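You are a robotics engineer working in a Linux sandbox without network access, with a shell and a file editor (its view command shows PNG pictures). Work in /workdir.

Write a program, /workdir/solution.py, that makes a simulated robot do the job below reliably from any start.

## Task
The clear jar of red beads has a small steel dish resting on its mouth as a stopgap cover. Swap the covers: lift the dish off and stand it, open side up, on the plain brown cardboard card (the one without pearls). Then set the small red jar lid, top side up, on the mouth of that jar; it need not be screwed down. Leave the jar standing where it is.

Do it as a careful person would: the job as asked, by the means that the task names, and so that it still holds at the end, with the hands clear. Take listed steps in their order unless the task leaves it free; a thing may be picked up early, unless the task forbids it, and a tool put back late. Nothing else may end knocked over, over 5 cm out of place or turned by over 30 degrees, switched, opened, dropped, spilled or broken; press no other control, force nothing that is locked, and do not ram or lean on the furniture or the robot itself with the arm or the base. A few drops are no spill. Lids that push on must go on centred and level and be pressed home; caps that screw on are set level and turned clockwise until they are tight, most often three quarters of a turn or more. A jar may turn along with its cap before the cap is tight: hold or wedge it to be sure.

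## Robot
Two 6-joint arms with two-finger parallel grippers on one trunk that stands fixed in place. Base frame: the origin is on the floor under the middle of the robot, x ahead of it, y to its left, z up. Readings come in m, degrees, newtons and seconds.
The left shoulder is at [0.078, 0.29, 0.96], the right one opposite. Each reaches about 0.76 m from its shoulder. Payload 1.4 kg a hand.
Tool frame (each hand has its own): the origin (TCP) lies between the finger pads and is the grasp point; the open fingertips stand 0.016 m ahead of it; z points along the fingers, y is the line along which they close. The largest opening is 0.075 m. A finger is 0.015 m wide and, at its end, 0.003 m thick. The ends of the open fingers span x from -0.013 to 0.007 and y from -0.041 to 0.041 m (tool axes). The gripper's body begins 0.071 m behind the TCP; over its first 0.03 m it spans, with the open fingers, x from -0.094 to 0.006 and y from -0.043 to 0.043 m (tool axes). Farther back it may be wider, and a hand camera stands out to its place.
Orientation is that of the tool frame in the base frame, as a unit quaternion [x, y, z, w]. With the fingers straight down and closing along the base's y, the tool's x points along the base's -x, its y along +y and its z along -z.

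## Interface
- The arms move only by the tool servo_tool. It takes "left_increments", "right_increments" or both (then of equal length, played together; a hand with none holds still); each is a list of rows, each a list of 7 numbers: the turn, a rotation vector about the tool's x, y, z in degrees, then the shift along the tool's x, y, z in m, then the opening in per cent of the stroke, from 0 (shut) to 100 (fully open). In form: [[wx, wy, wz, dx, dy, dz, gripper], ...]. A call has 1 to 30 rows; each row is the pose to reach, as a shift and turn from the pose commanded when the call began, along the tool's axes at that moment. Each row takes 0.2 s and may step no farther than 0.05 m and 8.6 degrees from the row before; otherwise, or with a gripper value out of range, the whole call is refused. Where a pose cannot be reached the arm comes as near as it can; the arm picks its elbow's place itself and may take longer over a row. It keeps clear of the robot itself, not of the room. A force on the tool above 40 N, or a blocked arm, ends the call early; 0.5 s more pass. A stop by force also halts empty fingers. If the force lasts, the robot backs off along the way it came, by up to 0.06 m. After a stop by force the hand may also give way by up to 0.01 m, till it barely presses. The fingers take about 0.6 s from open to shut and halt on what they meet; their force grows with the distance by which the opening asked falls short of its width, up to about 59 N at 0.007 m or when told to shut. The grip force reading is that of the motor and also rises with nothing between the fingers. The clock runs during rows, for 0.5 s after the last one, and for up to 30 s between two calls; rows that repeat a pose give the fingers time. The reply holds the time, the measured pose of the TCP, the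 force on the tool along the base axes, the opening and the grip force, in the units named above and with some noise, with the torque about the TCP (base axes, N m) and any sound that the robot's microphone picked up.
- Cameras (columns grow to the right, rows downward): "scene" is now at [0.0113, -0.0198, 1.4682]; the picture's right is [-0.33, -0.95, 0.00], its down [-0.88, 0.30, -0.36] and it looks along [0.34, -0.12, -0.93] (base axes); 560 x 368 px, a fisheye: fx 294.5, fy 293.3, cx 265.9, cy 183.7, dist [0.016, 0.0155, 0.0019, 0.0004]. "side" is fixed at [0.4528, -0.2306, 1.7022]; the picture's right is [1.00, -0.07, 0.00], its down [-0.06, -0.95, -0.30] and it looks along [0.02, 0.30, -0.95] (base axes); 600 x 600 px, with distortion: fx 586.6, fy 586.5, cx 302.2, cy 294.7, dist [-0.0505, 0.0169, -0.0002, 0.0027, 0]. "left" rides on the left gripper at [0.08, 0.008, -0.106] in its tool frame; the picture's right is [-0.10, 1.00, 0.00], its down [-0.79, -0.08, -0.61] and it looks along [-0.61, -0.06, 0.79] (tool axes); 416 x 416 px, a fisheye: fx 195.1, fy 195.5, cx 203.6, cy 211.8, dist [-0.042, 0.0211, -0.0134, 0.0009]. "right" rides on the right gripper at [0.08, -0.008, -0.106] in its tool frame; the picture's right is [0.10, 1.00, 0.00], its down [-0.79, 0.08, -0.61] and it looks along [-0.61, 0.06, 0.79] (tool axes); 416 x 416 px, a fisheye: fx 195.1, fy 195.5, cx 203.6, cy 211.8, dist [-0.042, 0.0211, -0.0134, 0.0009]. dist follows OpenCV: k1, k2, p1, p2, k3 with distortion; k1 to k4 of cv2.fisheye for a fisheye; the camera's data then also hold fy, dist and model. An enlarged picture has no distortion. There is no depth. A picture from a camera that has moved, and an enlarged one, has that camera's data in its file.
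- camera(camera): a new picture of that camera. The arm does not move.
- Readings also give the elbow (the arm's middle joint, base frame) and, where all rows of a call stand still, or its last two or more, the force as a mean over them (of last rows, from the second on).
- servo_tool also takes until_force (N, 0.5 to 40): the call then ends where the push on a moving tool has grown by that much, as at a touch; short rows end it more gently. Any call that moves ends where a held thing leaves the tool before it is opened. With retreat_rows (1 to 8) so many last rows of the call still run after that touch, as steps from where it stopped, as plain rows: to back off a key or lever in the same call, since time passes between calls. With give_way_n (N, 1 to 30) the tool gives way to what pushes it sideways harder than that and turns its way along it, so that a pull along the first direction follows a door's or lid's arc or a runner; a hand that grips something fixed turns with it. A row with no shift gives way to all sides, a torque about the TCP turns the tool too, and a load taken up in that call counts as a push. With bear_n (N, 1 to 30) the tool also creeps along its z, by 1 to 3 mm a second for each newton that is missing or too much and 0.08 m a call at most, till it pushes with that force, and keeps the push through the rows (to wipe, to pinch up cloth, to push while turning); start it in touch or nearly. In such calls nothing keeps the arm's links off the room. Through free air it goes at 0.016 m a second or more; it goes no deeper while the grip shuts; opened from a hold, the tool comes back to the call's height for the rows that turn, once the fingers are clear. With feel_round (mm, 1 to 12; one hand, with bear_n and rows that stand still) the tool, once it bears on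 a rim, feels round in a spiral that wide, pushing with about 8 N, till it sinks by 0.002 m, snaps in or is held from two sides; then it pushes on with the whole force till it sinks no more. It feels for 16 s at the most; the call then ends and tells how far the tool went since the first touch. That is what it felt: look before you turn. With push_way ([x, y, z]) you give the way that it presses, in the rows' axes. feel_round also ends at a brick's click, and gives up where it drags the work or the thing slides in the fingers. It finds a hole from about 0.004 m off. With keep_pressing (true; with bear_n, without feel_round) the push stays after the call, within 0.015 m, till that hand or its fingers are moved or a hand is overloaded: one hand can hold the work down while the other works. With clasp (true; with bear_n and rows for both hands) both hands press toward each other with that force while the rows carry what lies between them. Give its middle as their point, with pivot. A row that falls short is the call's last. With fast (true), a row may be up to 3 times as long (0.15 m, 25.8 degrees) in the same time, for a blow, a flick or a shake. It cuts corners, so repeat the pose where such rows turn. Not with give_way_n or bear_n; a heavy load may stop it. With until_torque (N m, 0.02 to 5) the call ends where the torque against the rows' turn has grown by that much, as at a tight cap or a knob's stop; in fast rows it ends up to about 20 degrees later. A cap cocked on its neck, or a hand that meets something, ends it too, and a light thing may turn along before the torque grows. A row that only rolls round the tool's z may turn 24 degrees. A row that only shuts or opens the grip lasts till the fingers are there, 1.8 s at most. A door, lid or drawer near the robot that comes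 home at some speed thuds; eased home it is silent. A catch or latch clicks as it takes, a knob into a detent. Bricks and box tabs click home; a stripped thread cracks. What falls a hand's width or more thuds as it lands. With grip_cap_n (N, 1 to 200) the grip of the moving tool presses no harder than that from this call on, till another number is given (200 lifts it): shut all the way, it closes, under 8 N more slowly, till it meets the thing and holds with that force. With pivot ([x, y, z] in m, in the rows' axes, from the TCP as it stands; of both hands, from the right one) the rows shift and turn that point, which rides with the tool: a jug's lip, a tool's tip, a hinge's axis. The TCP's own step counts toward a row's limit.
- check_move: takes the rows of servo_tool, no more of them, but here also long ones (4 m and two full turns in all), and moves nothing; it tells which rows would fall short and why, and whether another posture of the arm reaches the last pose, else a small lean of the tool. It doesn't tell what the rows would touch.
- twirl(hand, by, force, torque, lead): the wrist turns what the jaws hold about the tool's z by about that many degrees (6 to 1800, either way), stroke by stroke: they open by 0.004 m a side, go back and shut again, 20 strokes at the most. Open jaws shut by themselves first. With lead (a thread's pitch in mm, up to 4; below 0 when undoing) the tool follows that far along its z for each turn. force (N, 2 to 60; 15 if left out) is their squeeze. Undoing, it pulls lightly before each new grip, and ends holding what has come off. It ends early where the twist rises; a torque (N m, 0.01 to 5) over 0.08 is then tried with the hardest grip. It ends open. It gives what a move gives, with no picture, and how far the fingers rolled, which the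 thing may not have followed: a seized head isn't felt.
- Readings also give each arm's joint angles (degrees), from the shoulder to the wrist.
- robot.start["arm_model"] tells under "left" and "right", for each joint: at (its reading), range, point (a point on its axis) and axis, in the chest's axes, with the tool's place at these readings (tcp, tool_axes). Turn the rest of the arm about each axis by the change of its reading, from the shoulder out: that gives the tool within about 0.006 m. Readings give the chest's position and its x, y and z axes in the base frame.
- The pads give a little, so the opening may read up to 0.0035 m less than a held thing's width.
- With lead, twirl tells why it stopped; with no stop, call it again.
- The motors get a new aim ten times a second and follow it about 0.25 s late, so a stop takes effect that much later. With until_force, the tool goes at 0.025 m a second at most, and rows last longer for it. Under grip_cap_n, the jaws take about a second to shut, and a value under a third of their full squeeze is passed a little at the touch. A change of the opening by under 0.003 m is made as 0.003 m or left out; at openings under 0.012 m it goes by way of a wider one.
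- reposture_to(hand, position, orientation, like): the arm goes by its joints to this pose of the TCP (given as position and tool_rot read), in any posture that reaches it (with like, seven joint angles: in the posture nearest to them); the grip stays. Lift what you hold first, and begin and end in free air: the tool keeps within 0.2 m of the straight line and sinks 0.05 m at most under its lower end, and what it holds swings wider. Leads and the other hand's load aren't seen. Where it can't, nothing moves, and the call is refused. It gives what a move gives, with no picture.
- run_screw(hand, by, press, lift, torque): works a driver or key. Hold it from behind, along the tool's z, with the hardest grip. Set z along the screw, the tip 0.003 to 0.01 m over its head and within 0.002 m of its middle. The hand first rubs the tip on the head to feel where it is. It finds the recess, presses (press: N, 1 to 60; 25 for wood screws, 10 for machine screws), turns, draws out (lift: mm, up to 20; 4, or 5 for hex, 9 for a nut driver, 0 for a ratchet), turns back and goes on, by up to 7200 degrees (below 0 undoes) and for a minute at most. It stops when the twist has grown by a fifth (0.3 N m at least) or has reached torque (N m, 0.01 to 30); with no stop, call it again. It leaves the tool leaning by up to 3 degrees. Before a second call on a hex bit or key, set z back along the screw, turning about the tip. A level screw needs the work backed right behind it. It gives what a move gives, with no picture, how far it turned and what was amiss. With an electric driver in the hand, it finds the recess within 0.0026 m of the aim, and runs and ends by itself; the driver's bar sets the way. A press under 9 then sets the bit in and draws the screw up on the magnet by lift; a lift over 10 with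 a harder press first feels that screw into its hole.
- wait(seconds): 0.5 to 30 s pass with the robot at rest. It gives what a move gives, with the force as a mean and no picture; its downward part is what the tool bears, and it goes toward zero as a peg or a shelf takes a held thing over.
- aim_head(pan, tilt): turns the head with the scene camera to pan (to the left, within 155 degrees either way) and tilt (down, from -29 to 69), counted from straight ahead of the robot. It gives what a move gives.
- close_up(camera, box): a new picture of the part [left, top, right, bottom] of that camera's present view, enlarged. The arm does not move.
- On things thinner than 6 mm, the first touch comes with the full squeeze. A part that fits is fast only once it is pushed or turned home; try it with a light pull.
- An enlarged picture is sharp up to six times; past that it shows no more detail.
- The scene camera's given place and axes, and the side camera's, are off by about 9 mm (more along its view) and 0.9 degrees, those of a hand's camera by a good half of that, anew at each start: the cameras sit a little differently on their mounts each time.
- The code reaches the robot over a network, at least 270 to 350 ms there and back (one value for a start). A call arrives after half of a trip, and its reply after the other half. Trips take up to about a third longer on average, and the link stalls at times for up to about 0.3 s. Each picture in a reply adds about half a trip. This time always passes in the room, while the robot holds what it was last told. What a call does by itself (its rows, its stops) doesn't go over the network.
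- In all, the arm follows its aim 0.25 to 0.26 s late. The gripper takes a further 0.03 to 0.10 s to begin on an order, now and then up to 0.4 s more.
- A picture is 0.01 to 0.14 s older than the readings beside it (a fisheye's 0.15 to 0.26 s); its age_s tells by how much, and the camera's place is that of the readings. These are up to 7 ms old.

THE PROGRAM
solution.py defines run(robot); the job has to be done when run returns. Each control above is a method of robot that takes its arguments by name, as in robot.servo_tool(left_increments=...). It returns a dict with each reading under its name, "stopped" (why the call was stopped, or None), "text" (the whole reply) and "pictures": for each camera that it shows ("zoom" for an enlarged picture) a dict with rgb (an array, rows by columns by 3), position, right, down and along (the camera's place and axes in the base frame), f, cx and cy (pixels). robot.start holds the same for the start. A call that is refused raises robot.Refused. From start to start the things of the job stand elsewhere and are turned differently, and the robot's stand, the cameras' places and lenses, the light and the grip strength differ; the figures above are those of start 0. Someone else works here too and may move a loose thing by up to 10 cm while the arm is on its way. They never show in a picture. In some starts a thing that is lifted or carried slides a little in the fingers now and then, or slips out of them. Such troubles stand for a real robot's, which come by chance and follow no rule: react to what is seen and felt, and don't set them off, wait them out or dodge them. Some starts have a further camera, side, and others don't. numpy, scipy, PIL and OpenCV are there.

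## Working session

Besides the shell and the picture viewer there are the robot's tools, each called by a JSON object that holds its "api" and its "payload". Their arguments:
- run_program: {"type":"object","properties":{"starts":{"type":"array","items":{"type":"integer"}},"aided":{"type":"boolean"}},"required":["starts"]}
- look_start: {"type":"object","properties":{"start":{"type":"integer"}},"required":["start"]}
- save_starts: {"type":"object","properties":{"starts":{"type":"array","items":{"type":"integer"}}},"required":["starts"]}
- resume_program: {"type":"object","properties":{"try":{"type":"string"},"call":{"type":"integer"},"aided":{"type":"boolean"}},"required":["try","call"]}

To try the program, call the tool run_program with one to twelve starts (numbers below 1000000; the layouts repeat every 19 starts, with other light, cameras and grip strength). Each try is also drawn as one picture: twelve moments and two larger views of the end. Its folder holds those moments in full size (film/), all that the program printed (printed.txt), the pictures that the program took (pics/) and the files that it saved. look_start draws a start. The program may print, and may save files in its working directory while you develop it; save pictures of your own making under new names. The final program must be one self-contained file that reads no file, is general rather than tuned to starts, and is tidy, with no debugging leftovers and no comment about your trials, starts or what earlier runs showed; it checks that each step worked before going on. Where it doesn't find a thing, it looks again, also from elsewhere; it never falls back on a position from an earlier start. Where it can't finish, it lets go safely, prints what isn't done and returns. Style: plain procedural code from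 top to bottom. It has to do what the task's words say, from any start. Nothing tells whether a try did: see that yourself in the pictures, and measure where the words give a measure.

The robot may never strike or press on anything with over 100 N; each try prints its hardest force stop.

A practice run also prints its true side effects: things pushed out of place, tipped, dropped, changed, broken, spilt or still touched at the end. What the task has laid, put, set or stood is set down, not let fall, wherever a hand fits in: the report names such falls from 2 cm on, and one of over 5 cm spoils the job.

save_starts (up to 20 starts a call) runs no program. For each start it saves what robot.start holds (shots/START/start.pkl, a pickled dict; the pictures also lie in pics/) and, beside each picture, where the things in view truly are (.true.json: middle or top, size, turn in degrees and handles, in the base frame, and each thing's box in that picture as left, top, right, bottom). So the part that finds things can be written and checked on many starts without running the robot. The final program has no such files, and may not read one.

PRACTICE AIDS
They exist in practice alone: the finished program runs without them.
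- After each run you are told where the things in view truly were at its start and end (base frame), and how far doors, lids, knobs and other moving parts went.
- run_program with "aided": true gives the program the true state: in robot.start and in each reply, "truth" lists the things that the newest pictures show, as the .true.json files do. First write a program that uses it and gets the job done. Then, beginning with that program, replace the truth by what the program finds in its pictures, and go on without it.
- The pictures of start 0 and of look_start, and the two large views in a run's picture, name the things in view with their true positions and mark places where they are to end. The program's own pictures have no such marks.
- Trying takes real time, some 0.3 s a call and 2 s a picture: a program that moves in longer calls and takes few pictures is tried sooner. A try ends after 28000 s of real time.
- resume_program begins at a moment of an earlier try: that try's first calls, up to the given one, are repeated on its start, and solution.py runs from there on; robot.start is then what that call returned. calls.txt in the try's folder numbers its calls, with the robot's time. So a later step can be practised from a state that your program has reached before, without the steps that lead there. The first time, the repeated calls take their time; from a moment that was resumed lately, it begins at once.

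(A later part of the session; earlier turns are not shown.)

```bash
cd /workdir && ls && wc -l core.py core_v2.py tail.py fault.py && cat core.py
```

```text
__pycache__
core.py
core_v1.py
core_v2.py
ctl.py
data.py
dev.py
draft_aided.py
draw.py
ed.py
fault.py
hk.py
kin.py
lay.pkl
mk.py
mont.py
pics
pl.py
plan.py
plot.py
runs
sh.py
shots
show.py
showlog.py
sl.py
solution.py
start0
t1.py
t2.py
t3.py
t4.py
t5.py
t6.py
t7.py
tab.py
tail.py
vis.py
  858 core.py
  828 core_v2.py
   56 tail.py
   54 fault.py
 1796 total
"""Swaps the covers of the bead jar: the steel dish goes on the plain card, the red lid on the jar.

The head camera finds the things. The hand cameras then guide each grasp and each setting down, by
fitting the things' known outlines to enlarged pictures. A pose is a pair (place, axes).
"""
from itertools import product
from types import SimpleNamespace

import cv2
import numpy as np
from scipy.spatial import ConvexHull
from scipy.spatial.transform import Rotation

UP = np.array([0.0, 0.0, 1.0])
LEVEL = np.eye(3)
TABLE = 0.76
MOUTH = TABLE + 0.088
SEAT = MOUTH - 0.0065
TRAVEL_HEIGHT = 0.96

# Round things as (radius, height) pairs: dish and lid from their foot, the jar's collar from its mouth.
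DISH = [(0.027, 0), (0.0355, 0.009), (0.0388, 0.013), (0.0405, 0.018), (0.0448, 0.035)]
LID = [(0.0226, 0), (0.0229, 0.0008), (0.0229, 0.0113), (0.0226, 0.0123), (0.0218, 0.013)]
COLLAR = [(0.02275, -0.0148), (0.02275, -0.013)]
NECK_RADIUS = 0.020
CARD = np.array([0.10, 0.06])
SIZE = {'dish': 0.05, 'lid': 0.026, 'jar': 0.03, 'card': 0.06}
LEAST_SHARE = {'dish': 0.55, 'lid': 0.7, 'jar': 0.6, 'card': 0.65}
EMPTY_GAP = 0.0008
GRIP_WIDTH = {'dish': (EMPTY_GAP, 0.012), 'lid': (0.036, 0.048)}
SQUEEZE = {'dish': 200, 'lid': 30}
HOOK_TILT = 6
LEAST_RATING = -20

# The hand as balls (x, y, z, radius) in the tool frame: camera, its line of sight, fingers, body.
HAND = np.array([[0.08, 0, -0.106, 0.028], [0.053, 0, -0.065, 0.022], [0.027, 0, -0.025, 0.02],
                 [0, 0.04, 0.005, 0.012], [0, -0.04, 0.005, 0.012], [-0.02, 0.045, -0.035, 0.025],
                 [-0.02, -0.045, -0.035, 0.025], [-0.045, 0, -0.086, 0.055], [-0.044, 0, -0.15, 0.045]])


class Setback(Exception):
    """A step did not work out; the robot has to look again."""


# ---------------------------------------------------------------- geometry

def unit(v):
    return v / (np.linalg.norm(v, axis=-1, keepdims=True) + 1e-12)


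def turn(axis, degrees):
    return Rotation.from_euler(axis, degrees, degrees=True).as_matrix()


def turn_vector(axes):
    return Rotation.from_matrix(axes).as_rotvec(degrees=True)


def upright(axis, yaw):
    """Axes with the given z whose x heads along the yaw."""
    left = unit(np.cross(axis, turn('z', yaw)[:, 0]))
    return np.c_[np.cross(left, axis), left, axis]


def angle_between(a, b):
    return np.degrees(np.arctan2(np.linalg.norm(np.cross(a, b)), a @ b))


def apart(a, b):
    return np.linalg.norm((a - b)[..., :2], axis=-1)


def compose(pose, local):
    return pose[0] + pose[1] @ local[0], pose[1] @ local[1]


def relative(pose, other):
    """The other pose in the frame of the first."""
    return pose[1].T @ (other[0] - pose[0]), pose[1].T @ other[1]


def raised(pose, height):
    return pose[0] + height * pose[1][:, 2], pose[1]


def grid(centre, half, step):
    marks = np.arange(-half, half + step / 2, step)
    return centre + np.stack(np.meshgrid(marks, marks, [0]), -1).reshape(-1, 3)


# ---------------------------------------------------------------- outlines
# An outline has a row for each edge point: its place and direction in the thing's own frame, and
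# the side on which the thing's colour is stronger (1 left, -1 right, 0 not known).

def line(start, end, count, side=1):
    steps = (np.arange(count)[:, None] + 0.5) / count
    return np.c_[start + steps * (end - start), np.tile([*unit(end - start), side], (count, 1))]


def arc(radius, height, first, last, count, side=1):
    angles = first + (last - first) * (np.arange(count) + 0.5) / count
    cos, sin, one = np.cos(angles), np.sin(angles), np.ones(count)
    return np.c_[radius * cos, radius * sin, height * one, -sin, cos, 0 * one, side * one]


def silhouette(profile, eye, count, side=1):
    """Outline of a round, convex thing as seen from the eye."""
    points = np.vstack([arc(radius, height, 0, 2 * np.pi, 120)[:, :3] for radius, height in profile])
    ahead = unit(-eye)
    right = unit(np.cross(ahead, [1e-3, 2e-3, 1]))
    flat = (points - eye) @ np.c_[right, np.cross(right, ahead)] / ((points - eye) @ ahead)[:, None]
    ring = ConvexHull(flat).vertices
    ring = np.r_[ring, ring[0]]
    way = np.r_[0, np.cumsum(np.linalg.norm(np.diff(flat[ring], axis=0), axis=1))]
    marks = np.linspace(0, way[-1], count, endpoint=False)
    piece = np.searchsorted(way, marks, 'right') - 1
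    start, span = points[ring[piece]], np.diff(points[ring], axis=0)[piece]
    share = (marks - way[piece]) / np.diff(way)[piece]
    return np.c_[start + share[:, None] * span, unit(span), np.full(count, side)]


def outline_of(kind, eye):
    if kind == 'lid':
        return silhouette(LID, eye, 100)
    if kind == 'jar':
        near = np.arctan2(eye[1], eye[0])
        return np.r_[silhouette(COLLAR, eye, 80), arc(NECK_RADIUS, COLLAR[1][1], near - 1.2, near + 1.2, 18, -1),
                     arc(NECK_RADIUS, COLLAR[0][1], near + 1.9, near + 4.4, 18, -1)]
    if kind == 'dish':
        wall = silhouette(DISH, eye, 70, 0)
        if eye[2] < DISH[-1][1]:
            return wall
        return np.r_[arc(*DISH[-1], 0, 2 * np.pi, 70, 0), wall[wall[:, 2] < DISH[-1][1] - 0.002]]
    if kind == 'card':
        corners = np.array([[1, 1, 0], [-1, 1, 0], [-1, -1, 0], [1, -1, 0]]) * [*CARD / 2, 0]
        return np.vstack([line(corners[i], corners[(i + 1) % 4], 14) for i in range(4)])
    finger = np.array([[0.005, 0.0438, -0.004], [0.005, 0.0403, 0.016], [0.005, 0.0375, 0.016],
                       [-0.0054, 0.0375, 0.016], [-0.0152, 0.0375, 0.006]])
    return np.vstack([line(finger[i] * [1, side, 1], finger[i + 1] * [1, side, 1], count, -side * (i < 2))
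                      for side in (1, -1) for i, count in enumerate((14, 3, 8, 10))])


# ---------------------------------------------------------------- pictures

def project(view, points):
    """Pixels of base-frame points in a fisheye or an enlarged picture."""
    d = (points - view['position']) @ np.c_[view['right'], view['down'], view['along']]
    if view.get('model') == 'fisheye':
        off_axis = np.hypot(d[..., 0], d[..., 1]) + 1e-12
        angle = np.minimum(np.arctan2(off_axis, d[..., 2]), 1.5)
        scale = angle * np.polyval([*view['dist'][::-1], 1], angle ** 2) / off_axis
    else:
        scale = 1 / np.maximum(d[..., 2], 1e-3)
    return d[..., :2] * scale[..., None] * [view['f'], view.get('fy', view['f'])] + [view['cx'], view['cy']]


def camera_axes(view):
    return Rotation.from_matrix(np.c_[view['right'], view['down'], view['along']]).as_matrix()


def inside(view, pixels):
    return np.all((pixels > 3) & (pixels < np.array(view['rgb'].shape[1::-1]) - 4), axis=-1)


def sample(image, pixels):
    return cv2.remap(image, pixels.astype(np.float32), None, cv2.INTER_LINEAR, borderMode=cv2.BORDER_REPLICATE)


def tint(view, kind):
    """What sets this kind of thing off from the table: its red, its tan or its brightness."""
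    rgb = cv2.GaussianBlur(view['rgb'].astype(np.float32), (0, 0), 0.7)
    if kind in ('dish', 'fingers'):
        return 0.5 * np.log(rgb.mean(2) + 20)
    light = rgb.reshape(-1, 3)[::7]
    light = light[light[:, 2] >= np.median(light[:, 2])]
    red, green, blue = np.moveaxis(rgb / np.median((light + 1) / (light[:, 1:2] + 1), axis=0), 2, 0)
    if kind == 'card':
        return 1.5 * np.clip((red - blue) / (red + blue + 15), 0, 0.3)
    return np.clip((red - np.maximum(green, blue)) / (red + green + 15), 0, 0.35)


def trace(view, outline, places, axes):
    """Pixels of an outline and their normals, which point to its left, at one or many places."""
    points = places[..., None, :] + outline[:, :3] @ axes.T
    pixels = project(view, points)
    along = unit(project(view, points + 1e-4 * outline[:, 3:6] @ axes.T) - pixels)
    return pixels, along[..., ::-1] * [1, -1]


def hide(view, kind, pose):
    """Notes in the view what part of the picture a thing covers."""
    pixels, _ = trace(view, outline_of(kind, (view['position'] - pose[0]) @ pose[1]), *pose)
    mask = np.zeros(view['rgb'].shape[:2], np.uint8)
    cv2.fillConvexPoly(mask, cv2.convexHull(np.clip(pixels, -3000, 3000).astype(np.int32)), 255)
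    view['hidden'] = cv2.dilate(mask, np.ones((9, 9), np.uint8))


def visible(view, pixels):
    if 'hidden' not in view:
        return inside(view, pixels)
    return inside(view, pixels) & (sample(view['hidden'], pixels) == 0)


def candidates(view, kind, places, turns, blur, count, spacing):
    """The poses, out of many, at which the picture's edges best agree with the thing's outline."""
    slope = np.dstack(np.gradient(cv2.GaussianBlur(tint(view, kind), (0, 0), blur))[::-1]) * blur
    slope /= np.sqrt((slope ** 2).sum(2, keepdims=True) + 0.012 ** 2)
    scores = np.zeros((len(turns), len(places)))
    for row, axes in zip(scores, turns):
        for first in range(0, len(places), 2000):
            some = places[first:first + 2000]
            outline = outline_of(kind, (view['position'] - some.mean(0)) @ axes)[::2]
            pixels, normals = trace(view, outline, some, axes)
            edge = sample(slope, pixels)
            across = (edge * normals).sum(-1)
            agree = np.where(across * outline[:, 6] < 0, -across ** 2, 2 * across ** 2 - (edge ** 2).sum(-1))
            row[first:first + 2000] = (np.maximum(agree, -0.2) * visible(view, pixels)).mean(1)
    poses = []
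    while len(poses) < count and scores.size and scores.max() > 0.05:
        row, column = np.unravel_index(np.argmax(scores), scores.shape)
        poses.append((places[column], turns[row]))
        scores[:, np.linalg.norm(places - places[column], axis=1) < spacing] = 0
    return poses


def nearest_edges(strength, offsets, reach):
    """For each rung of samples across an outline, the offset and the strength of its best edge."""
    middle = strength[:, 1:-1]
    peaks = middle * (middle >= strength[:, :-2]) * (middle > strength[:, 2:])
    best = np.argmax(peaks * np.exp(-(offsets[1:-1] / reach) ** 2), axis=1)
    rows = np.arange(len(strength))
    before, peak, after = (strength[rows, best + i] for i in range(3))
    between = np.clip((after - before) / np.maximum(2 * peak - before - after, 1e-9), -1, 1)
    return offsets[best + 1] + 0.25 * between, peaks[rows, best]


def refine(view, kind, pose, lean):
    """Draws the outline onto the nearest edges. Gives the pose and the share of it that is seen."""
    colour = tint(view, kind)
    rgb = cv2.GaussianBlur(np.sqrt(view['rgb'].astype(np.float32) / 255), (0, 0), 0.7)
    grain = np.median(np.linalg.norm(np.gradient(rgb, axis=1), axis=2)) / 2
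    prior = np.diag(np.r_[50, 50, 50, 1 / np.radians([lean, lean, 30 if kind == 'card' else lean])])
    place, axes = pose
    for reach in (9, 7, 5, 4, 3, 2.5, 2, 2):
        outline = outline_of(kind, (view['position'] - place) @ axes)
        pixels, normals = trace(view, outline, place, axes)
        offsets = np.arange(-reach - 1, reach + 1.1, 0.5)
        rungs = pixels[:, None] + offsets[:, None] * normals[:, None]
        if reach > 3:
            strength = np.gradient(sample(colour, rungs), 0.5, axis=1)
            strength = np.where(outline[:, 6:] == 0, np.abs(strength), strength * outline[:, 6:])
        else:
            strength = np.linalg.norm(np.gradient(sample(rgb, rungs), 0.5, axis=1), axis=2) / 2
        miss, peak = nearest_edges(strength, offsets, reach)
        shown = visible(view, pixels[None])[0]
        trust = shown * np.clip(peak / 0.015, 0, 1) / (0.6 * reach)
        levers = outline[:, :3] @ axes.T
        shifts = np.stack([((project(view, place + levers + 1e-5 * way) - pixels) * normals).sum(1) * 1e5
                           for way in LEVEL], 1)
        effect = np.c_[shifts, np.cross(levers, shifts)]
        drift = np.r_[place - pose[0], np.radians(turn_vector(axes @ pose[1].T))]
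        change = np.zeros(6)
        for _ in range(4):
            weight = trust / (1 + ((miss - effect @ change) / (0.3 * reach)) ** 2)
            change = np.linalg.lstsq(np.r_[effect * weight[:, None], prior],
                                     np.r_[miss * weight, -prior @ drift], rcond=None)[0]
        place, axes = place + change[:3], Rotation.from_rotvec(change[3:]).as_matrix() @ axes
    edges, along = pixels + miss[:, None] * normals, normals[:, ::-1] * [1, -1]
    ends = sample(rgb, np.stack([edges - 1.5 * along, edges + 1.5 * along]))
    clean = peak > np.maximum(2 * grain, 2 * np.linalg.norm(ends[1] - ends[0], axis=1) / 6)
    seen = shown & clean & (np.abs(miss - effect @ change) < 1.2)
    return (place, axes), seen.sum() / max(shown.sum(), 0.4 * len(outline))


def colour_fits(view, kind, pose):
    """Whether lid and collar are red, and the card is tan, at least where there is no glare."""
    rings = {'lid': [(0.018, 0.013), (0.018, 0.004)], 'card': [(0.025, 0)], 'jar': [(0.0215, -0.014)]}
    if kind not in rings:
        return True
    points = np.vstack([arc(radius, height, 0, 2 * np.pi, 24)[:, :3] for radius, height in rings[kind]])
    pixels = project(view, pose[0] + points @ pose[1].T)[None]
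    return np.percentile(sample(tint(view, kind), pixels), 75) > 0.08


def fit(view, kind, guess, reach, lean=6, turns=None):
    """The thing's pose within reach of a guess, and the share of its outline that is seen."""
    sight = guess[0] - view['position']
    right = unit(np.cross(sight, view['down']))
    scale = np.linalg.norm(project(view, guess[0] + 0.001 * right) - project(view, guess[0])) / 0.001
    step = max(3 / scale, reach / 16)
    layers = int(reach / (0.03 * np.linalg.norm(sight)))
    places = np.vstack([grid(UP * reach * i / max(layers, 1), reach, step) for i in range(-layers, layers + 1)])
    places = guess[0] + places @ np.array([right, unit(np.cross(sight, right)), unit(sight)])
    best = guess, 0
    for start in candidates(view, kind, places, turns or [guess[1]], max(1.5, 0.55 * step * scale), 3, 0.008):
        pose, share = refine(view, kind, start, lean)
        if share > best[1]:
            best = pose, share
        if best[1] > (0.9 if kind == 'fingers' else 0.75):
            break
    return best


def enlarge(robot, name, camera, centre, radius):
    """An enlarged picture of the ball round the centre."""
    sight = centre - camera['position']
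    right = unit(np.cross(sight, camera['down']))
    ring = arc(radius, 0, 0, 2 * np.pi, 24)[:, :2] @ np.array([right, unit(np.cross(sight, right))])
    pixels = project(camera, centre + ring)
    size = np.array(camera['rgb'].shape[1::-1])
    low, high = np.clip(pixels.min(0), 0, size - 30), np.clip(pixels.max(0), 30, size)
    box = [int(v) for v in (*low, *np.maximum(high, low + 30))]
< truncated lines 357-562 >
...down, tilted forward and leaned sideways by so many degrees."""
    return turn('x', lean) @ turn('y', -tilt) @ np.diag([-1.0, 1, -1])


def dish_grip(tilt, side):
    """The dish's pose in the tool frame when its wall is pinched on the left (1) or right (-1)."""
    axes = hand_axes(tilt, -14 * side)
    return relative((np.array([0, 0.0425 * side, 0.026]) - 0.008 * axes[:, 2], axes), (np.zeros(3), LEVEL))


def lid_grip(tilt):
    """The lid's pose in the tool frame when it is held across its ribbed side."""
    axes = hand_axes(tilt)
    return relative((0.011 * UP - 0.009 * axes[:, 2], axes), (np.zeros(3), LEVEL))


def tool_pose(grip, pose):
    """Where the tool is when the thing that it holds in this grip has the pose."""
    axes = pose[1] @ grip[1].T
    return pose[0] - axes @ grip[0], axes


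def joints(arm, pose):
    """The arm's angles at a tool pose: shoulder, elbow (below 0 out of reach), wrist's nod, swing and roll."""
    place, axes = pose
    upper, fore = 0.2637, 0.2523
    wrist = place - axes @ [0.044, 0, 0.166] - arm.base
    outward = unit(wrist * [1, 1, 0])
    sideways = np.cross(UP, outward)
    pitch = np.arctan2(axes[:, 2] @ outward, -axes[2, 2])
    far, high = wrist @ outward - 0.074 * np.sin(pitch) - 0.02, wrist[2] + 0.074 * np.cos(pitch)
    stretch = (far ** 2 + high ** 2 - upper ** 2 - fore ** 2) / (2 * upper * fore)
    elbow = np.arccos(max(stretch, -1)) if stretch < 1 else 1 - stretch
    shoulder = np.arctan2(far, high) - np.arctan2(fore * np.sin(elbow), upper + fore * np.cos(elbow))
    swing = np.arcsin(axes[:, 2] @ sideways)
    roll = angle_between(unit(sideways - np.sin(swing) * axes[:, 2]), axes[:, 1])
    return (*np.degrees([shoulder, elbow, np.pi - pitch - shoulder - elbow, swing]), roll)


def ease(arm, pose):
    """How far the arm's joints keep from their limits at a tool pose; below 0 it can't be held."""
    shoulder, elbow, nod, swing, roll = joints(arm, pose)
    return min(elbow - 12, 2 * (160 - elbow), 2 * (88 - abs(nod)), 2 * (70 - abs(swing)), 118 - roll, 2 * (shoulder + 60))


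def clearance(pose, obstacles):
    """Room between the hand and the robot's trunk, the table or things given as (top middle, radius)."""
    balls, radii = pose[0] + HAND[:, :3] @ pose[1].T, HAND[:, 3]
    rooms = [np.maximum(apart(balls, top) - radius, balls[:, 2] - top[2]) - radii for top, radius in obstacles]
    return min(np.min([balls[:, 0] - radii - 0.12, *rooms]), 4 * (balls[0, 2] - TABLE - 0.025))


def best_yaw(arm, grip, place, obstacles):
    """The best heading at which to take or put a thing in this grip, after its rating; below 0 won't do."""
    heading = np.degrees(np.arctan2(*(place - arm.base)[1::-1]))
    ratings = []
    for change in range(-80, 81, 10):
        pose = tool_pose(grip, (place, turn('z', heading + change)))
        rating = min(40, ease(arm, pose), ease(arm, (pose[0] + 0.06 * UP, pose[1])), 1200 * clearance(pose, obstacles))
        ratings.append((rating - 0.15 * abs(change) * (rating > 0), heading + change))
    return max(ratings)


def best_plan(plans, kind):
    """Of plans given as (rating, arm, grip, heading), the best one."""
    rating, *plan = max(plans, key=lambda plan: plan[0])
    if rating < LEAST_RATING:
        raise Setback(f'no hand can take and put the {kind} as things stand')
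    return plan


def hooked(grip):
    """The grip with which a level lid stands for one that hangs lower on the robot's side."""
    return grip[0], grip[1] @ turn('y', HOOK_TILT)


# ---------------------------------------------------------------- handling

def pick(arm, kind, place, grip, yaw):
    """Comes down on a thing under the hand camera's guidance, grips it and lifts it. Gives where it stood."""
    pose = place, turn('z', yaw)
    hover = 0.11 if place[2] == TABLE else 0.06
    travel(arm, tool_pose(grip, raised(pose, hover)))
    if arm.calibration < 0.9:
        calibrate(arm)
    if not arm.calibration:
        raise Setback(f'the {arm.name} camera does not show the fingertips')
    pose = sight(arm, kind, pose, 0.04)
    opening = 50 if kind == 'dish' else 100
    for height in [step for step in (0.09, 0.045, 0.025, 0.012, 0.004) if step < hover] + [0] * 5:
        if pose is None:
            raise Setback(f'the {kind} is not where it was')
        pose = pose[0], upright(pose[1][:, 2], yaw)
        goal = tool_pose(grip, raised(pose, height))
        shift = goal[0] - arm.pose[0]
        if height <= 0.004 and apart(goal[0], arm.pose[0]) < 0.002 and -0.002 < shift[2] - height < 0.003:
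            break
        if height < 0.02 and apart(goal[0], arm.pose[0]) > 0.008:
            shift[2] = 0
        steer(arm, shift, goal[1] if height > 0.02 else None, opening=opening)
        pose = sight(arm, kind, pose, 0.01)
    if pose is None or np.linalg.norm(tool_pose(grip, pose)[0] - arm.pose[0]) > 0.006:
        raise Setback(f'the hand does not get to the {kind}')
    move(arm, arm.aim, opening=0, hold=4, grip_cap_n=SQUEEZE[kind])
    if not GRIP_WIDTH[kind][0] < arm.gap < GRIP_WIDTH[kind][1]:
        move(arm, arm.aim, opening=opening, hold=2)
        raise Setback(f'the fingers missed the {kind}')
    arm.load, arm.grip = kind, relative(arm.pose, pose)
    rise(arm, 0.05)
    return pose[0]


def carry_over(arm, kind, pose, obstacles):
    """Carries the load over the card or the jar, following it if it has been moved. Gives its pose and a heading."""
    for _ in range(4):
        grip = hooked(arm.grip) if arm.load == 'lid' else arm.grip
        rating, yaw = best_yaw(arm, grip, pose[0], obstacles)
        if rating < LEAST_RATING:
            break
        hover = tool_pose(grip, (np.r_[pose[0][:2], MOUTH + 0.05], turn('z', yaw)))
        travel(arm, hover, hover[0][2], pace=0.02)
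        check_load(arm)
        expected, pose = pose, find_near(arm, kind, pose)
        if apart(expected[0], pose[0]) < 0.035:
            return pose, yaw
    raise Setback(f'the {arm.name} hand does not get to the {kind}')


def lower_to_touch(arm):
    """Goes down in small steps until the load rests on something."""
    stalls = 0
    for _ in range(20):
        before = arm.pose[0][2]
        steer(arm, -0.004 * UP)
        stalls = stalls + 1 if before - arm.pose[0][2] < 0.0012 else 0
        if stalls == 2:
            return


def release(arm):
    """Opens the fingers round the load and lifts them clear."""
    kind, arm.load = arm.load, None
    move(arm, (arm.aim[0] + 0.006 * UP, arm.aim[1]), opening=45 if kind == 'dish' else 90, hold=3)
    rise(arm, 0.06)
    move(arm, arm.aim, opening=100)


def inspect(arm, kind, support_kind, support, height):
    """How a thing that has been let go stands on its support: its distance off the middle, height and tilt."""
    guess = raised(support, height)
    view = look(arm, guess[0] + SIZE[kind] / 3 * UP, SIZE[kind] + 0.024)
    pose, share = fit(view, kind, guess, 0.018)
    hide(view, kind, pose)
    support, support_share = fit(view, support_kind, (pose[0] - height * UP, support[1]), 0.01, lean=3)
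    if share < LEAST_SHARE[kind] or support_share < LEAST_SHARE[support_kind]:
        raise Setback(f'the {kind} is not to be seen on the {support_kind}')
    offset, axes = relative(support, pose)
    return np.linalg.norm(offset[:2]), offset[2], angle_between(axes[:, 2], UP)


def put_aside(arm, place, obstacles):
    """Sets the load down on the table."""
    _, yaw = best_yaw(arm, arm.grip, place, obstacles)
    travel(arm, tool_pose(arm.grip, (place + 0.03 * UP, turn('z', yaw))), MOUTH + 0.08, pace=0.015)
    lower_to_touch(arm)
    release(arm)


def clear_hands(arms):
    """Sets down what a hand still holds and takes the hands out of the way."""
    for arm in arms:
        for _ in range(3):
            try:
                if arm.load:
                    put_aside(arm, *arm.free_spot)
                park(arm)
                break
            except (Setback, arm.robot.Refused) as trouble:
                print(trouble)


# ---------------------------------------------------------------- the dish

def lower_dish(arm, card, yaw, obstacles):
    """Brings the dish down to just above the card's middle. Gives the card's pose, or None if it has gone."""
    for height in (0.1, 0.05, 0.025, 0.012, 0.005):
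        goal = tool_pose(arm.grip, (raised(card, height)[0], upright(card[1][:, 2], yaw)))
        level = height > 0.02 and ease(arm, goal) > 5 and clearance(goal, obstacles) > 0
        shift = goal[0] - arm.pose[0] if level else raised(card, height)[0] - load_pose(arm)[0]
        steer(arm, shift, goal[1] if level else None)
        if height > 0.02:
            check_load(arm)
            card = sight(arm, 'card', card, 0.01)
            if card is None:
                break
    return card


def move_dish(arms, known):
    """Stands the dish on the card. It is taken from the jar or, after a setback, from the table."""
    dish = locate(arms, known, 'dish', [MOUTH, TABLE])[0]
    jar = dish if dish[2] == MOUTH else locate(arms, known, 'jar', [MOUTH])[0]
    card = locate(arms, known, 'card', [TABLE])
    obstacles = [(jar, 0.03)]
    plans = []
    for arm, tilt, side in product(arms, range(15, 46, 5), (1, -1)):
        grip = dish_grip(tilt, side)
        take, yaw = best_yaw(arm, grip, dish, obstacles if dish[2] == TABLE else [])
        put, _ = best_yaw(arm, grip, card[0], obstacles)
        plans.append((min(take, put) - 0.4 * abs(tilt - 25) + 0.1 * (take + put), arm, grip, yaw))
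    arm, grip, yaw = best_plan(plans, 'dish')

    arm.free_spot = card[0], obstacles
    pick(arm, 'dish', dish, grip, yaw)
    for _ in range(4):
        known['card'], yaw = carry_over(arm, 'card', known['card'], obstacles)
        card = lower_dish(arm, known['card'], yaw, obstacles)
        if card is not None:
            break
    else:
        raise Setback('the card does not stay in view')
    lower_to_touch(arm)
    release(arm)
    known['dish'] = np.r_[card[0][:2], TABLE], LEVEL
    off_middle, _, tilt = inspect(arm, 'dish', 'card', card, 0)
    if off_middle > 0.015 or tilt > 10:
        raise Setback('the dish does not stand level in the middle of the card')


# ---------------------------------------------------------------- the lid

def jar_under_lid(arm, jar):
    """Measures the held lid and the jar in one picture. Gives the jar's pose, or None if either doesn't show."""
    low, high = jar[0] - 0.014 * UP, load_pose(arm)[0] + 0.008 * UP
    view = look(arm, (low + high) / 2, np.linalg.norm(high - low) / 2 + 0.027)
    if not check_load(arm, view):
        return None
    hide(view, 'lid', load_pose(arm))
    jar, share = fit(view, 'jar', jar, 0.006, lean=3)
    return jar if share > 0.5 else None


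def hook_lid_on(arm, jar):
    """One try to bring the lid down over the neck. Gives the jar's pose if the lid has got to its seat, or None.

    The lid hangs a little lower on the robot's side and is kept short of the jar until that side is
    below the mouth. It then moves forward, so that the neck centres it, and on down to its seat.
    Where it pushes the jar's mouth aside, the hand brings it back.
    """
    at_rest, stalls, last_height = jar, 0, 1
    for _ in range(30):
        jar = jar_under_lid(arm, jar)
        if jar is None:
            break
        offset, axes = relative(jar, load_pose(arm))
        height = offset[2]
        lowest = height - NECK_RADIUS * np.linalg.norm(axes[:2, 2])
        if lowest > 0:
            at_rest = jar
        pushed = relative(at_rest, jar)[0] * [1, 1, 0]
        stalls = stalls + 1 if height < 0.004 and last_height - height < 0.0006 else 0
        last_height = height
        if lowest < (-0.005 if stalls else -0.006) and np.linalg.norm(offset[:2]) < 0.003:
            return at_rest
        astray = height < 0.003 and (offset[0] > 0.002 or abs(offset[1]) > 0.0025)
        if astray or stalls >= 4 or height < -0.008 or np.linalg.norm(pushed) > 0.006:
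            break
        wanted = np.array([-0.002 if height > 0.001 else -0.0005, 0, height - np.clip(0.4 * height, 0.003, 0.01)])
        if height > 0.012:
            goal = tool_pose(hooked(arm.grip), compose(jar, (wanted, LEVEL)))
            steer(arm, goal[0] - arm.pose[0], goal[1])
            continue
        shift = (wanted - offset) * [0.8, 1, 1] - 1.5 * (pushed - np.clip(pushed, -0.0008, 0.0008))
        if 0.003 < height < 0.008 and np.linalg.norm(shift[:2]) > 0.002:
            shift[2] = -0.001
        steer(arm, jar[1] @ shift, pace=0.003)
    return None


def move_lid(arms, known):
    """Seats the lid on the jar. It is taken from the table or, after a setback, from where it lies on the jar."""
    lid = locate(arms, known, 'lid', [TABLE, SEAT])[0]
    if lid[2] == TABLE:
        jar = locate(arms, known, 'jar', [MOUTH])[0]
        known['free spot'] = lid
    else:
        jar = np.r_[lid[:2], MOUTH]
    obstacles = [(jar, 0.03), (known['dish'][0] + 0.04 * UP, 0.05)]
    plans = []
    for arm, tilt in product(arms, range(20, 48, 3)):
        grip = lid_grip(tilt)
        take, yaw = best_yaw(arm, grip, lid, obstacles if lid[2] == TABLE else [])
        put, _ = best_yaw(arm, hooked(grip), jar, [])
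        plans.append((min(take, put) - 0.3 * abs(tilt - 29) + 0.1 * put, arm, grip, yaw))
    arm, grip, yaw = best_plan(plans, 'lid')

    arm.free_spot = known['free spot'], obstacles
    taken_from = pick(arm, 'lid', lid, grip, yaw)
    if lid[2] == TABLE:
        arm.free_spot = taken_from, obstacles
    for _ in range(6):
        (jar, axes), yaw = carry_over(arm, 'jar', (jar, LEVEL), [])
        seat = hook_lid_on(arm, (jar, upright(axes[:, 2], yaw)))
        if seat is not None:
            break
    else:
        raise Setback('the lid does not go onto the neck')
    release(arm)
    known['lid'] = np.r_[jar[:2], SEAT], LEVEL
    off_middle, height, tilt = inspect(arm, 'lid', 'jar', seat, SEAT - MOUTH)
    if off_middle > 0.003 or height > -0.0045 or tilt > 4:
        raise Setback('the lid does not sit level and down on the neck')


# ---------------------------------------------------------------- the job

def attempt(step, arms, known):
    """Tries a step until it works, and clears the hands after each try. Gives whether it has worked."""
    for _ in range(5):
        try:
            step(arms, known)
            return True
        except (Setback, arms[0].robot.Refused) as trouble:
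            print(trouble)
        finally:
            clear_hands(arms)
    return False


def run(robot):
    arms = [new_arm(robot, 'left'), new_arm(robot, 'right')]
    for arm in arms:
        calibrate(arm)
    clear_hands(arms)
    known = {}
    if not attempt(move_dish, arms, known):
        print('Not done: the dish is not on the card, and the lid is not on the jar.')
    elif not attempt(move_lid, arms, known):
        print('Not done: the dish is on the card, but the lid is not on the jar.')
    else:
        print('Done: the dish stands on the card and the lid sits on the jar.')
```

```bash
cd /workdir && sed -n 298,520p core.py
```

```text
            best = pose, share
        if best[1] > (0.9 if kind == 'fingers' else 0.75):
            break
    return best


def enlarge(robot, name, camera, centre, radius):
    """An enlarged picture of the ball round the centre."""
    sight = centre - camera['position']
    right = unit(np.cross(sight, camera['down']))
    ring = arc(radius, 0, 0, 2 * np.pi, 24)[:, :2] @ np.array([right, unit(np.cross(sight, right))])
    pixels = project(camera, centre + ring)
    size = np.array(camera['rgb'].shape[1::-1])
    low, high = np.clip(pixels.min(0), 0, size - 30), np.clip(pixels.max(0), 30, size)
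    box = [int(v) for v in (*low, *np.maximum(high, low + 30))]
    return robot.close_up(camera=name, box=box)['pictures']['zoom']


def hunt(wide, close_view, kind, places):
    """Looks for a thing among many places of a wide picture and checks the best ones from close by."""
    turns = [turn('z', yaw) for yaw in range(0, 180, 10)] if kind == 'card' else [LEVEL]
    pixels = project(wide, places + 0.004 * UP)
    likely = inside(wide, pixels)
    if kind in ('card', 'lid'):
        columns, rows = pixels[likely].astype(int).T
        likely[likely] = cv2.blur(tint(wide, kind), (5, 5))[rows, columns] > 0.1
    best = None, LEAST_SHARE[kind]
    for start in candidates(wide, kind, places[likely], turns, 1.6, 5, 0.04):
        view = close_view(start[0], SIZE[kind] + 0.035)
        pose, share = fit(view, kind, start, 0.02, lean=3)
        if share > best[1] and colour_fits(view, kind, pose):
            best = pose, share
        if best[1] > LEAST_SHARE[kind] + 0.15:
            break
    return best[0]


def survey(robot, kind, places):
    """Looks for a thing with the head camera, turning the head if need be. Gives its pose, or None."""
    for pan, tilt in ((3, 58), (-25, 52), (30, 60)):
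        robot.aim_head(pan=pan, tilt=tilt)
        camera = robot.camera(camera='scene')['pictures']['scene']
        wide = enlarge(robot, 'scene', camera, camera['position'] + camera['along'], 0.46)
        pose = hunt(wide, lambda centre, radius: enlarge(robot, 'scene', camera, centre, radius), kind, places)
        if pose is not None:
            height = places[np.argmin(np.abs(places[:, 2] - pose[0][2])), 2]
            sight = pose[0] - camera['position']
            return pose[0] + sight * (height - pose[0][2]) / sight[2], pose[1]
    return None


def table_places(heights):
    """The places in front of the robot at which a thing may be."""
    places = np.vstack([grid(np.array([0.5, 0, height]), 0.5, 0.004) for height in heights])
    return places[(places[:, 0] > 0.12) & (places[:, 0] < 0.85)]


# ---------------------------------------------------------------- moving an arm

def read(arm, reply):
    arm.pose = np.array(reply[arm.name + '_position']), Rotation.from_quat(reply[arm.name + '_tool_rot']).as_matrix()
    arm.gap = reply[arm.name + '_finger_gap']


def new_arm(robot, name):
    side = 1 if name == 'left' else -1
    arm = SimpleNamespace(robot=robot, name=name, side=side, base=np.array([0.06, 0.3 * side, 0.96]), opening=100,
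                          camera=robot.start['pictures'][name], camera_error=np.zeros(3), calibration=0,
                          load=None, grip=None, free_spot=None)
    read(arm, robot.start)
    arm.aim = arm.pose
    arm.mount = relative(arm.pose, (arm.camera['position'], camera_axes(arm.camera)))
    return arm


def move(arm, pose, opening=None, pace=0.03, hold=0, **options):
    """Commands a straight move to the pose, or as near as the arm reaches, at `pace` metres a row."""
    for _ in range(40):
        if joints(arm, pose)[1] > 8:
            break
        pose = pose[0] - 0.003 * unit((pose[0] - arm.base) * [1, 1, 0]), pose[1]
    shift, twist = relative(arm.aim, pose)
    twist = turn_vector(twist)
    if opening is not None:
        arm.opening = opening
    count = int(np.clip(np.ceil(max(np.linalg.norm(shift) / pace, np.linalg.norm(twist) / 7)), 1, 30 - hold))
    shares = np.minimum(np.arange(1, count + hold + 1) / count, 1)
    rows = [[*(twist * share), *(shift * share), arm.opening] for share in shares]
    reply = arm.robot.servo_tool(**{arm.name + '_increments': rows}, **options)
    read(arm, reply)
    arm.aim = arm.pose if reply['stopped'] or 'out of reach' in reply['text'] else pose
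    if arm.load and arm.gap < EMPTY_GAP and not check_load(arm):
        lost, arm.load = arm.load, None
        raise Setback(f'the {lost} slipped out of the fingers')
    if reply['stopped']:
        raise Setback(f'the {arm.name} arm stopped: {reply["stopped"]}')


def steer(arm, shift, axes=None, **options):
    """Corrects the tool by a measured shift, and towards new axes, allowing for the joints' friction."""
    lead = arm.aim[0] - arm.pose[0]
    if np.linalg.norm(lead) > 0.028:
        raise Setback(f'the {arm.name} hand is held up by something')
    sideways = unit(np.cross(UP, arm.pose[0] - arm.base))
    aim_axes = arm.aim[1] if axes is None else axes @ arm.pose[1].T @ arm.aim[1]
    move(arm, (arm.aim[0] + shift - 0.4 * (lead @ sideways) * sideways, aim_axes), **{'pace': 0.006, **options})


def rise(arm, height, **options):
    move(arm, (arm.pose[0] + height * UP, arm.aim[1]), **{'pace': 0.012, **options})


def travel(arm, pose, height=TRAVEL_HEIGHT, pace=0.03):
    """Goes up to the height, across and down to the pose, and comes to rest there."""
    if arm.pose[0][2] < height - 0.02:
        rise(arm, height - arm.pose[0][2], pace=pace)
    if pose[0][2] < height:
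        move(arm, (np.r_[pose[0][:2], height], pose[1]), pace=pace)
        pace = 0.015
    move(arm, pose, pace=pace, hold=2)


def park(arm):
    if arm.opening < 100:
        rise(arm, 0.04)
        move(arm, arm.aim, opening=100)
    travel(arm, (np.array([0.22, 0.42 * arm.side, 1.03]), turn('z', 30 * arm.side) @ hand_axes(10)))


# ---------------------------------------------------------------- looking with a hand

def hand_view(arm, picture):
    """A hand camera's picture with the camera's place put right. The tool's pose is taken from it, too."""
    axes = camera_axes(picture) @ arm.mount[1].T
    arm.pose = picture['position'] - axes @ arm.mount[0], axes
    return dict(picture, position=picture['position'] - axes @ arm.camera_error)


def look(arm, centre, radius):
    place, axes = compose(arm.pose, (arm.mount[0] - arm.camera_error, arm.mount[1]))
    camera = dict(arm.camera, position=place, right=axes[:, 0], down=axes[:, 1], along=axes[:, 2])
    return hand_view(arm, enlarge(arm.robot, arm.name, camera, centre, radius))


def calibrate(arm):
    """Finds how far the hand camera sits off its given place, from the tips of the open fingers."""
    view = look(arm, raised(arm.pose, 0.01)[0], 0.062)
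    pose, share = fit(view, 'fingers', arm.pose, 0.02, lean=0.5)
    if share > max(0.7, arm.calibration):
        arm.camera_error, arm.calibration = arm.camera_error + relative(arm.pose, pose)[0], share


def sight(arm, kind, guess, reach):
    """The pose of a thing that should be within reach of the guess, or None."""
    view = look(arm, guess[0] + (0.02 * UP if kind == 'dish' else 0), SIZE[kind] + reach + 0.005)
    if arm.load:
        hide(view, arm.load, load_pose(arm))
    pose, share = fit(view, kind, guess, reach)
    return pose if share > LEAST_SHARE[kind] else None


def load_pose(arm):
    return compose(arm.pose, arm.grip)


def check_load(arm, view=None):
    """Measures anew how the load sits in the fingers. Gives whether it was seen."""
    guess = load_pose(arm)
    if view is None:
        view = look(arm, raised(guess, SIZE[arm.load] / 3)[0], SIZE[arm.load] + 0.018)
    pose, share = fit(view, arm.load, guess, 0.003)
    if share < 0.65:
        turns = [guess[1] @ turn('xy', [x, y]) for x in (-6, 0, 6) for y in range(-24, 25, 6)]
        pose, share = max((pose, share), fit(view, arm.load, guess, 0.014, turns=turns), key=lambda found: found[1])
    if share > 0.5:
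        arm.grip = relative(arm.pose, pose)
    return share > 0.5


def search(arm, kind, places):
    """Looks for a thing in the whole view of a hand camera. Gives its pose, or None."""
    wide = hand_view(arm, arm.robot.camera(camera=arm.name)['pictures'][arm.name])
    return hunt(wide, lambda centre, radius: look(arm, centre, radius), kind, places)


def find_near(arm, kind, guess):
    """Finds a thing from the hand's place above it, also if it has been moved."""
    pose = sight(arm, kind, guess, 0.04)
    if pose is None:
        pose = search(arm, kind, np.vstack([grid(guess[0] + lift * UP, 0.14, 0.003) for lift in (-0.015, 0, 0.015)]))
    if pose is None:
        pose = survey(arm.robot, kind, table_places([TABLE if kind == 'card' else MOUTH]))
    if pose is None:
        raise Setback(f'the {kind} is not where it was')
    return pose


def locate(arms, known, kind, heights):
    """Finds a thing that stands at one of the heights, with the head or else with a hand, and notes its pose.

    A thing that shows from nowhere may lie under another one; then it is sought where it was last seen.
    """
    places = table_places(heights)
    pose = survey(arms[0].robot, kind, places)
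    for arm in arms:
        if pose is None:
            travel(arm, (np.array([0.3, 0.2 * arm.side, 1.0]), turn('z', -25 * arm.side) @ hand_axes(10)))
            pose = search(arm, kind, places)
            park(arm)
    if pose is not None:
        height = min(heights, key=lambda level: abs(level - pose[0][2]))
        known[kind] = np.r_[pose[0][:2], height], upright(UP, np.degrees(np.arctan2(*pose[1][1::-1, 0])))
    if kind not in known:
        raise Setback(f'the {kind} is not to be seen')
    return known[kind]


# ---------------------------------------------------------------- choosing a way to hold

def hand_axes(tilt, lean=0):
    """The fingers point down, tilted forward and leaned sideways by so many degrees."""
    return turn('x', lean) @ turn('y', -tilt) @ np.diag([-1.0, 1, -1])
```

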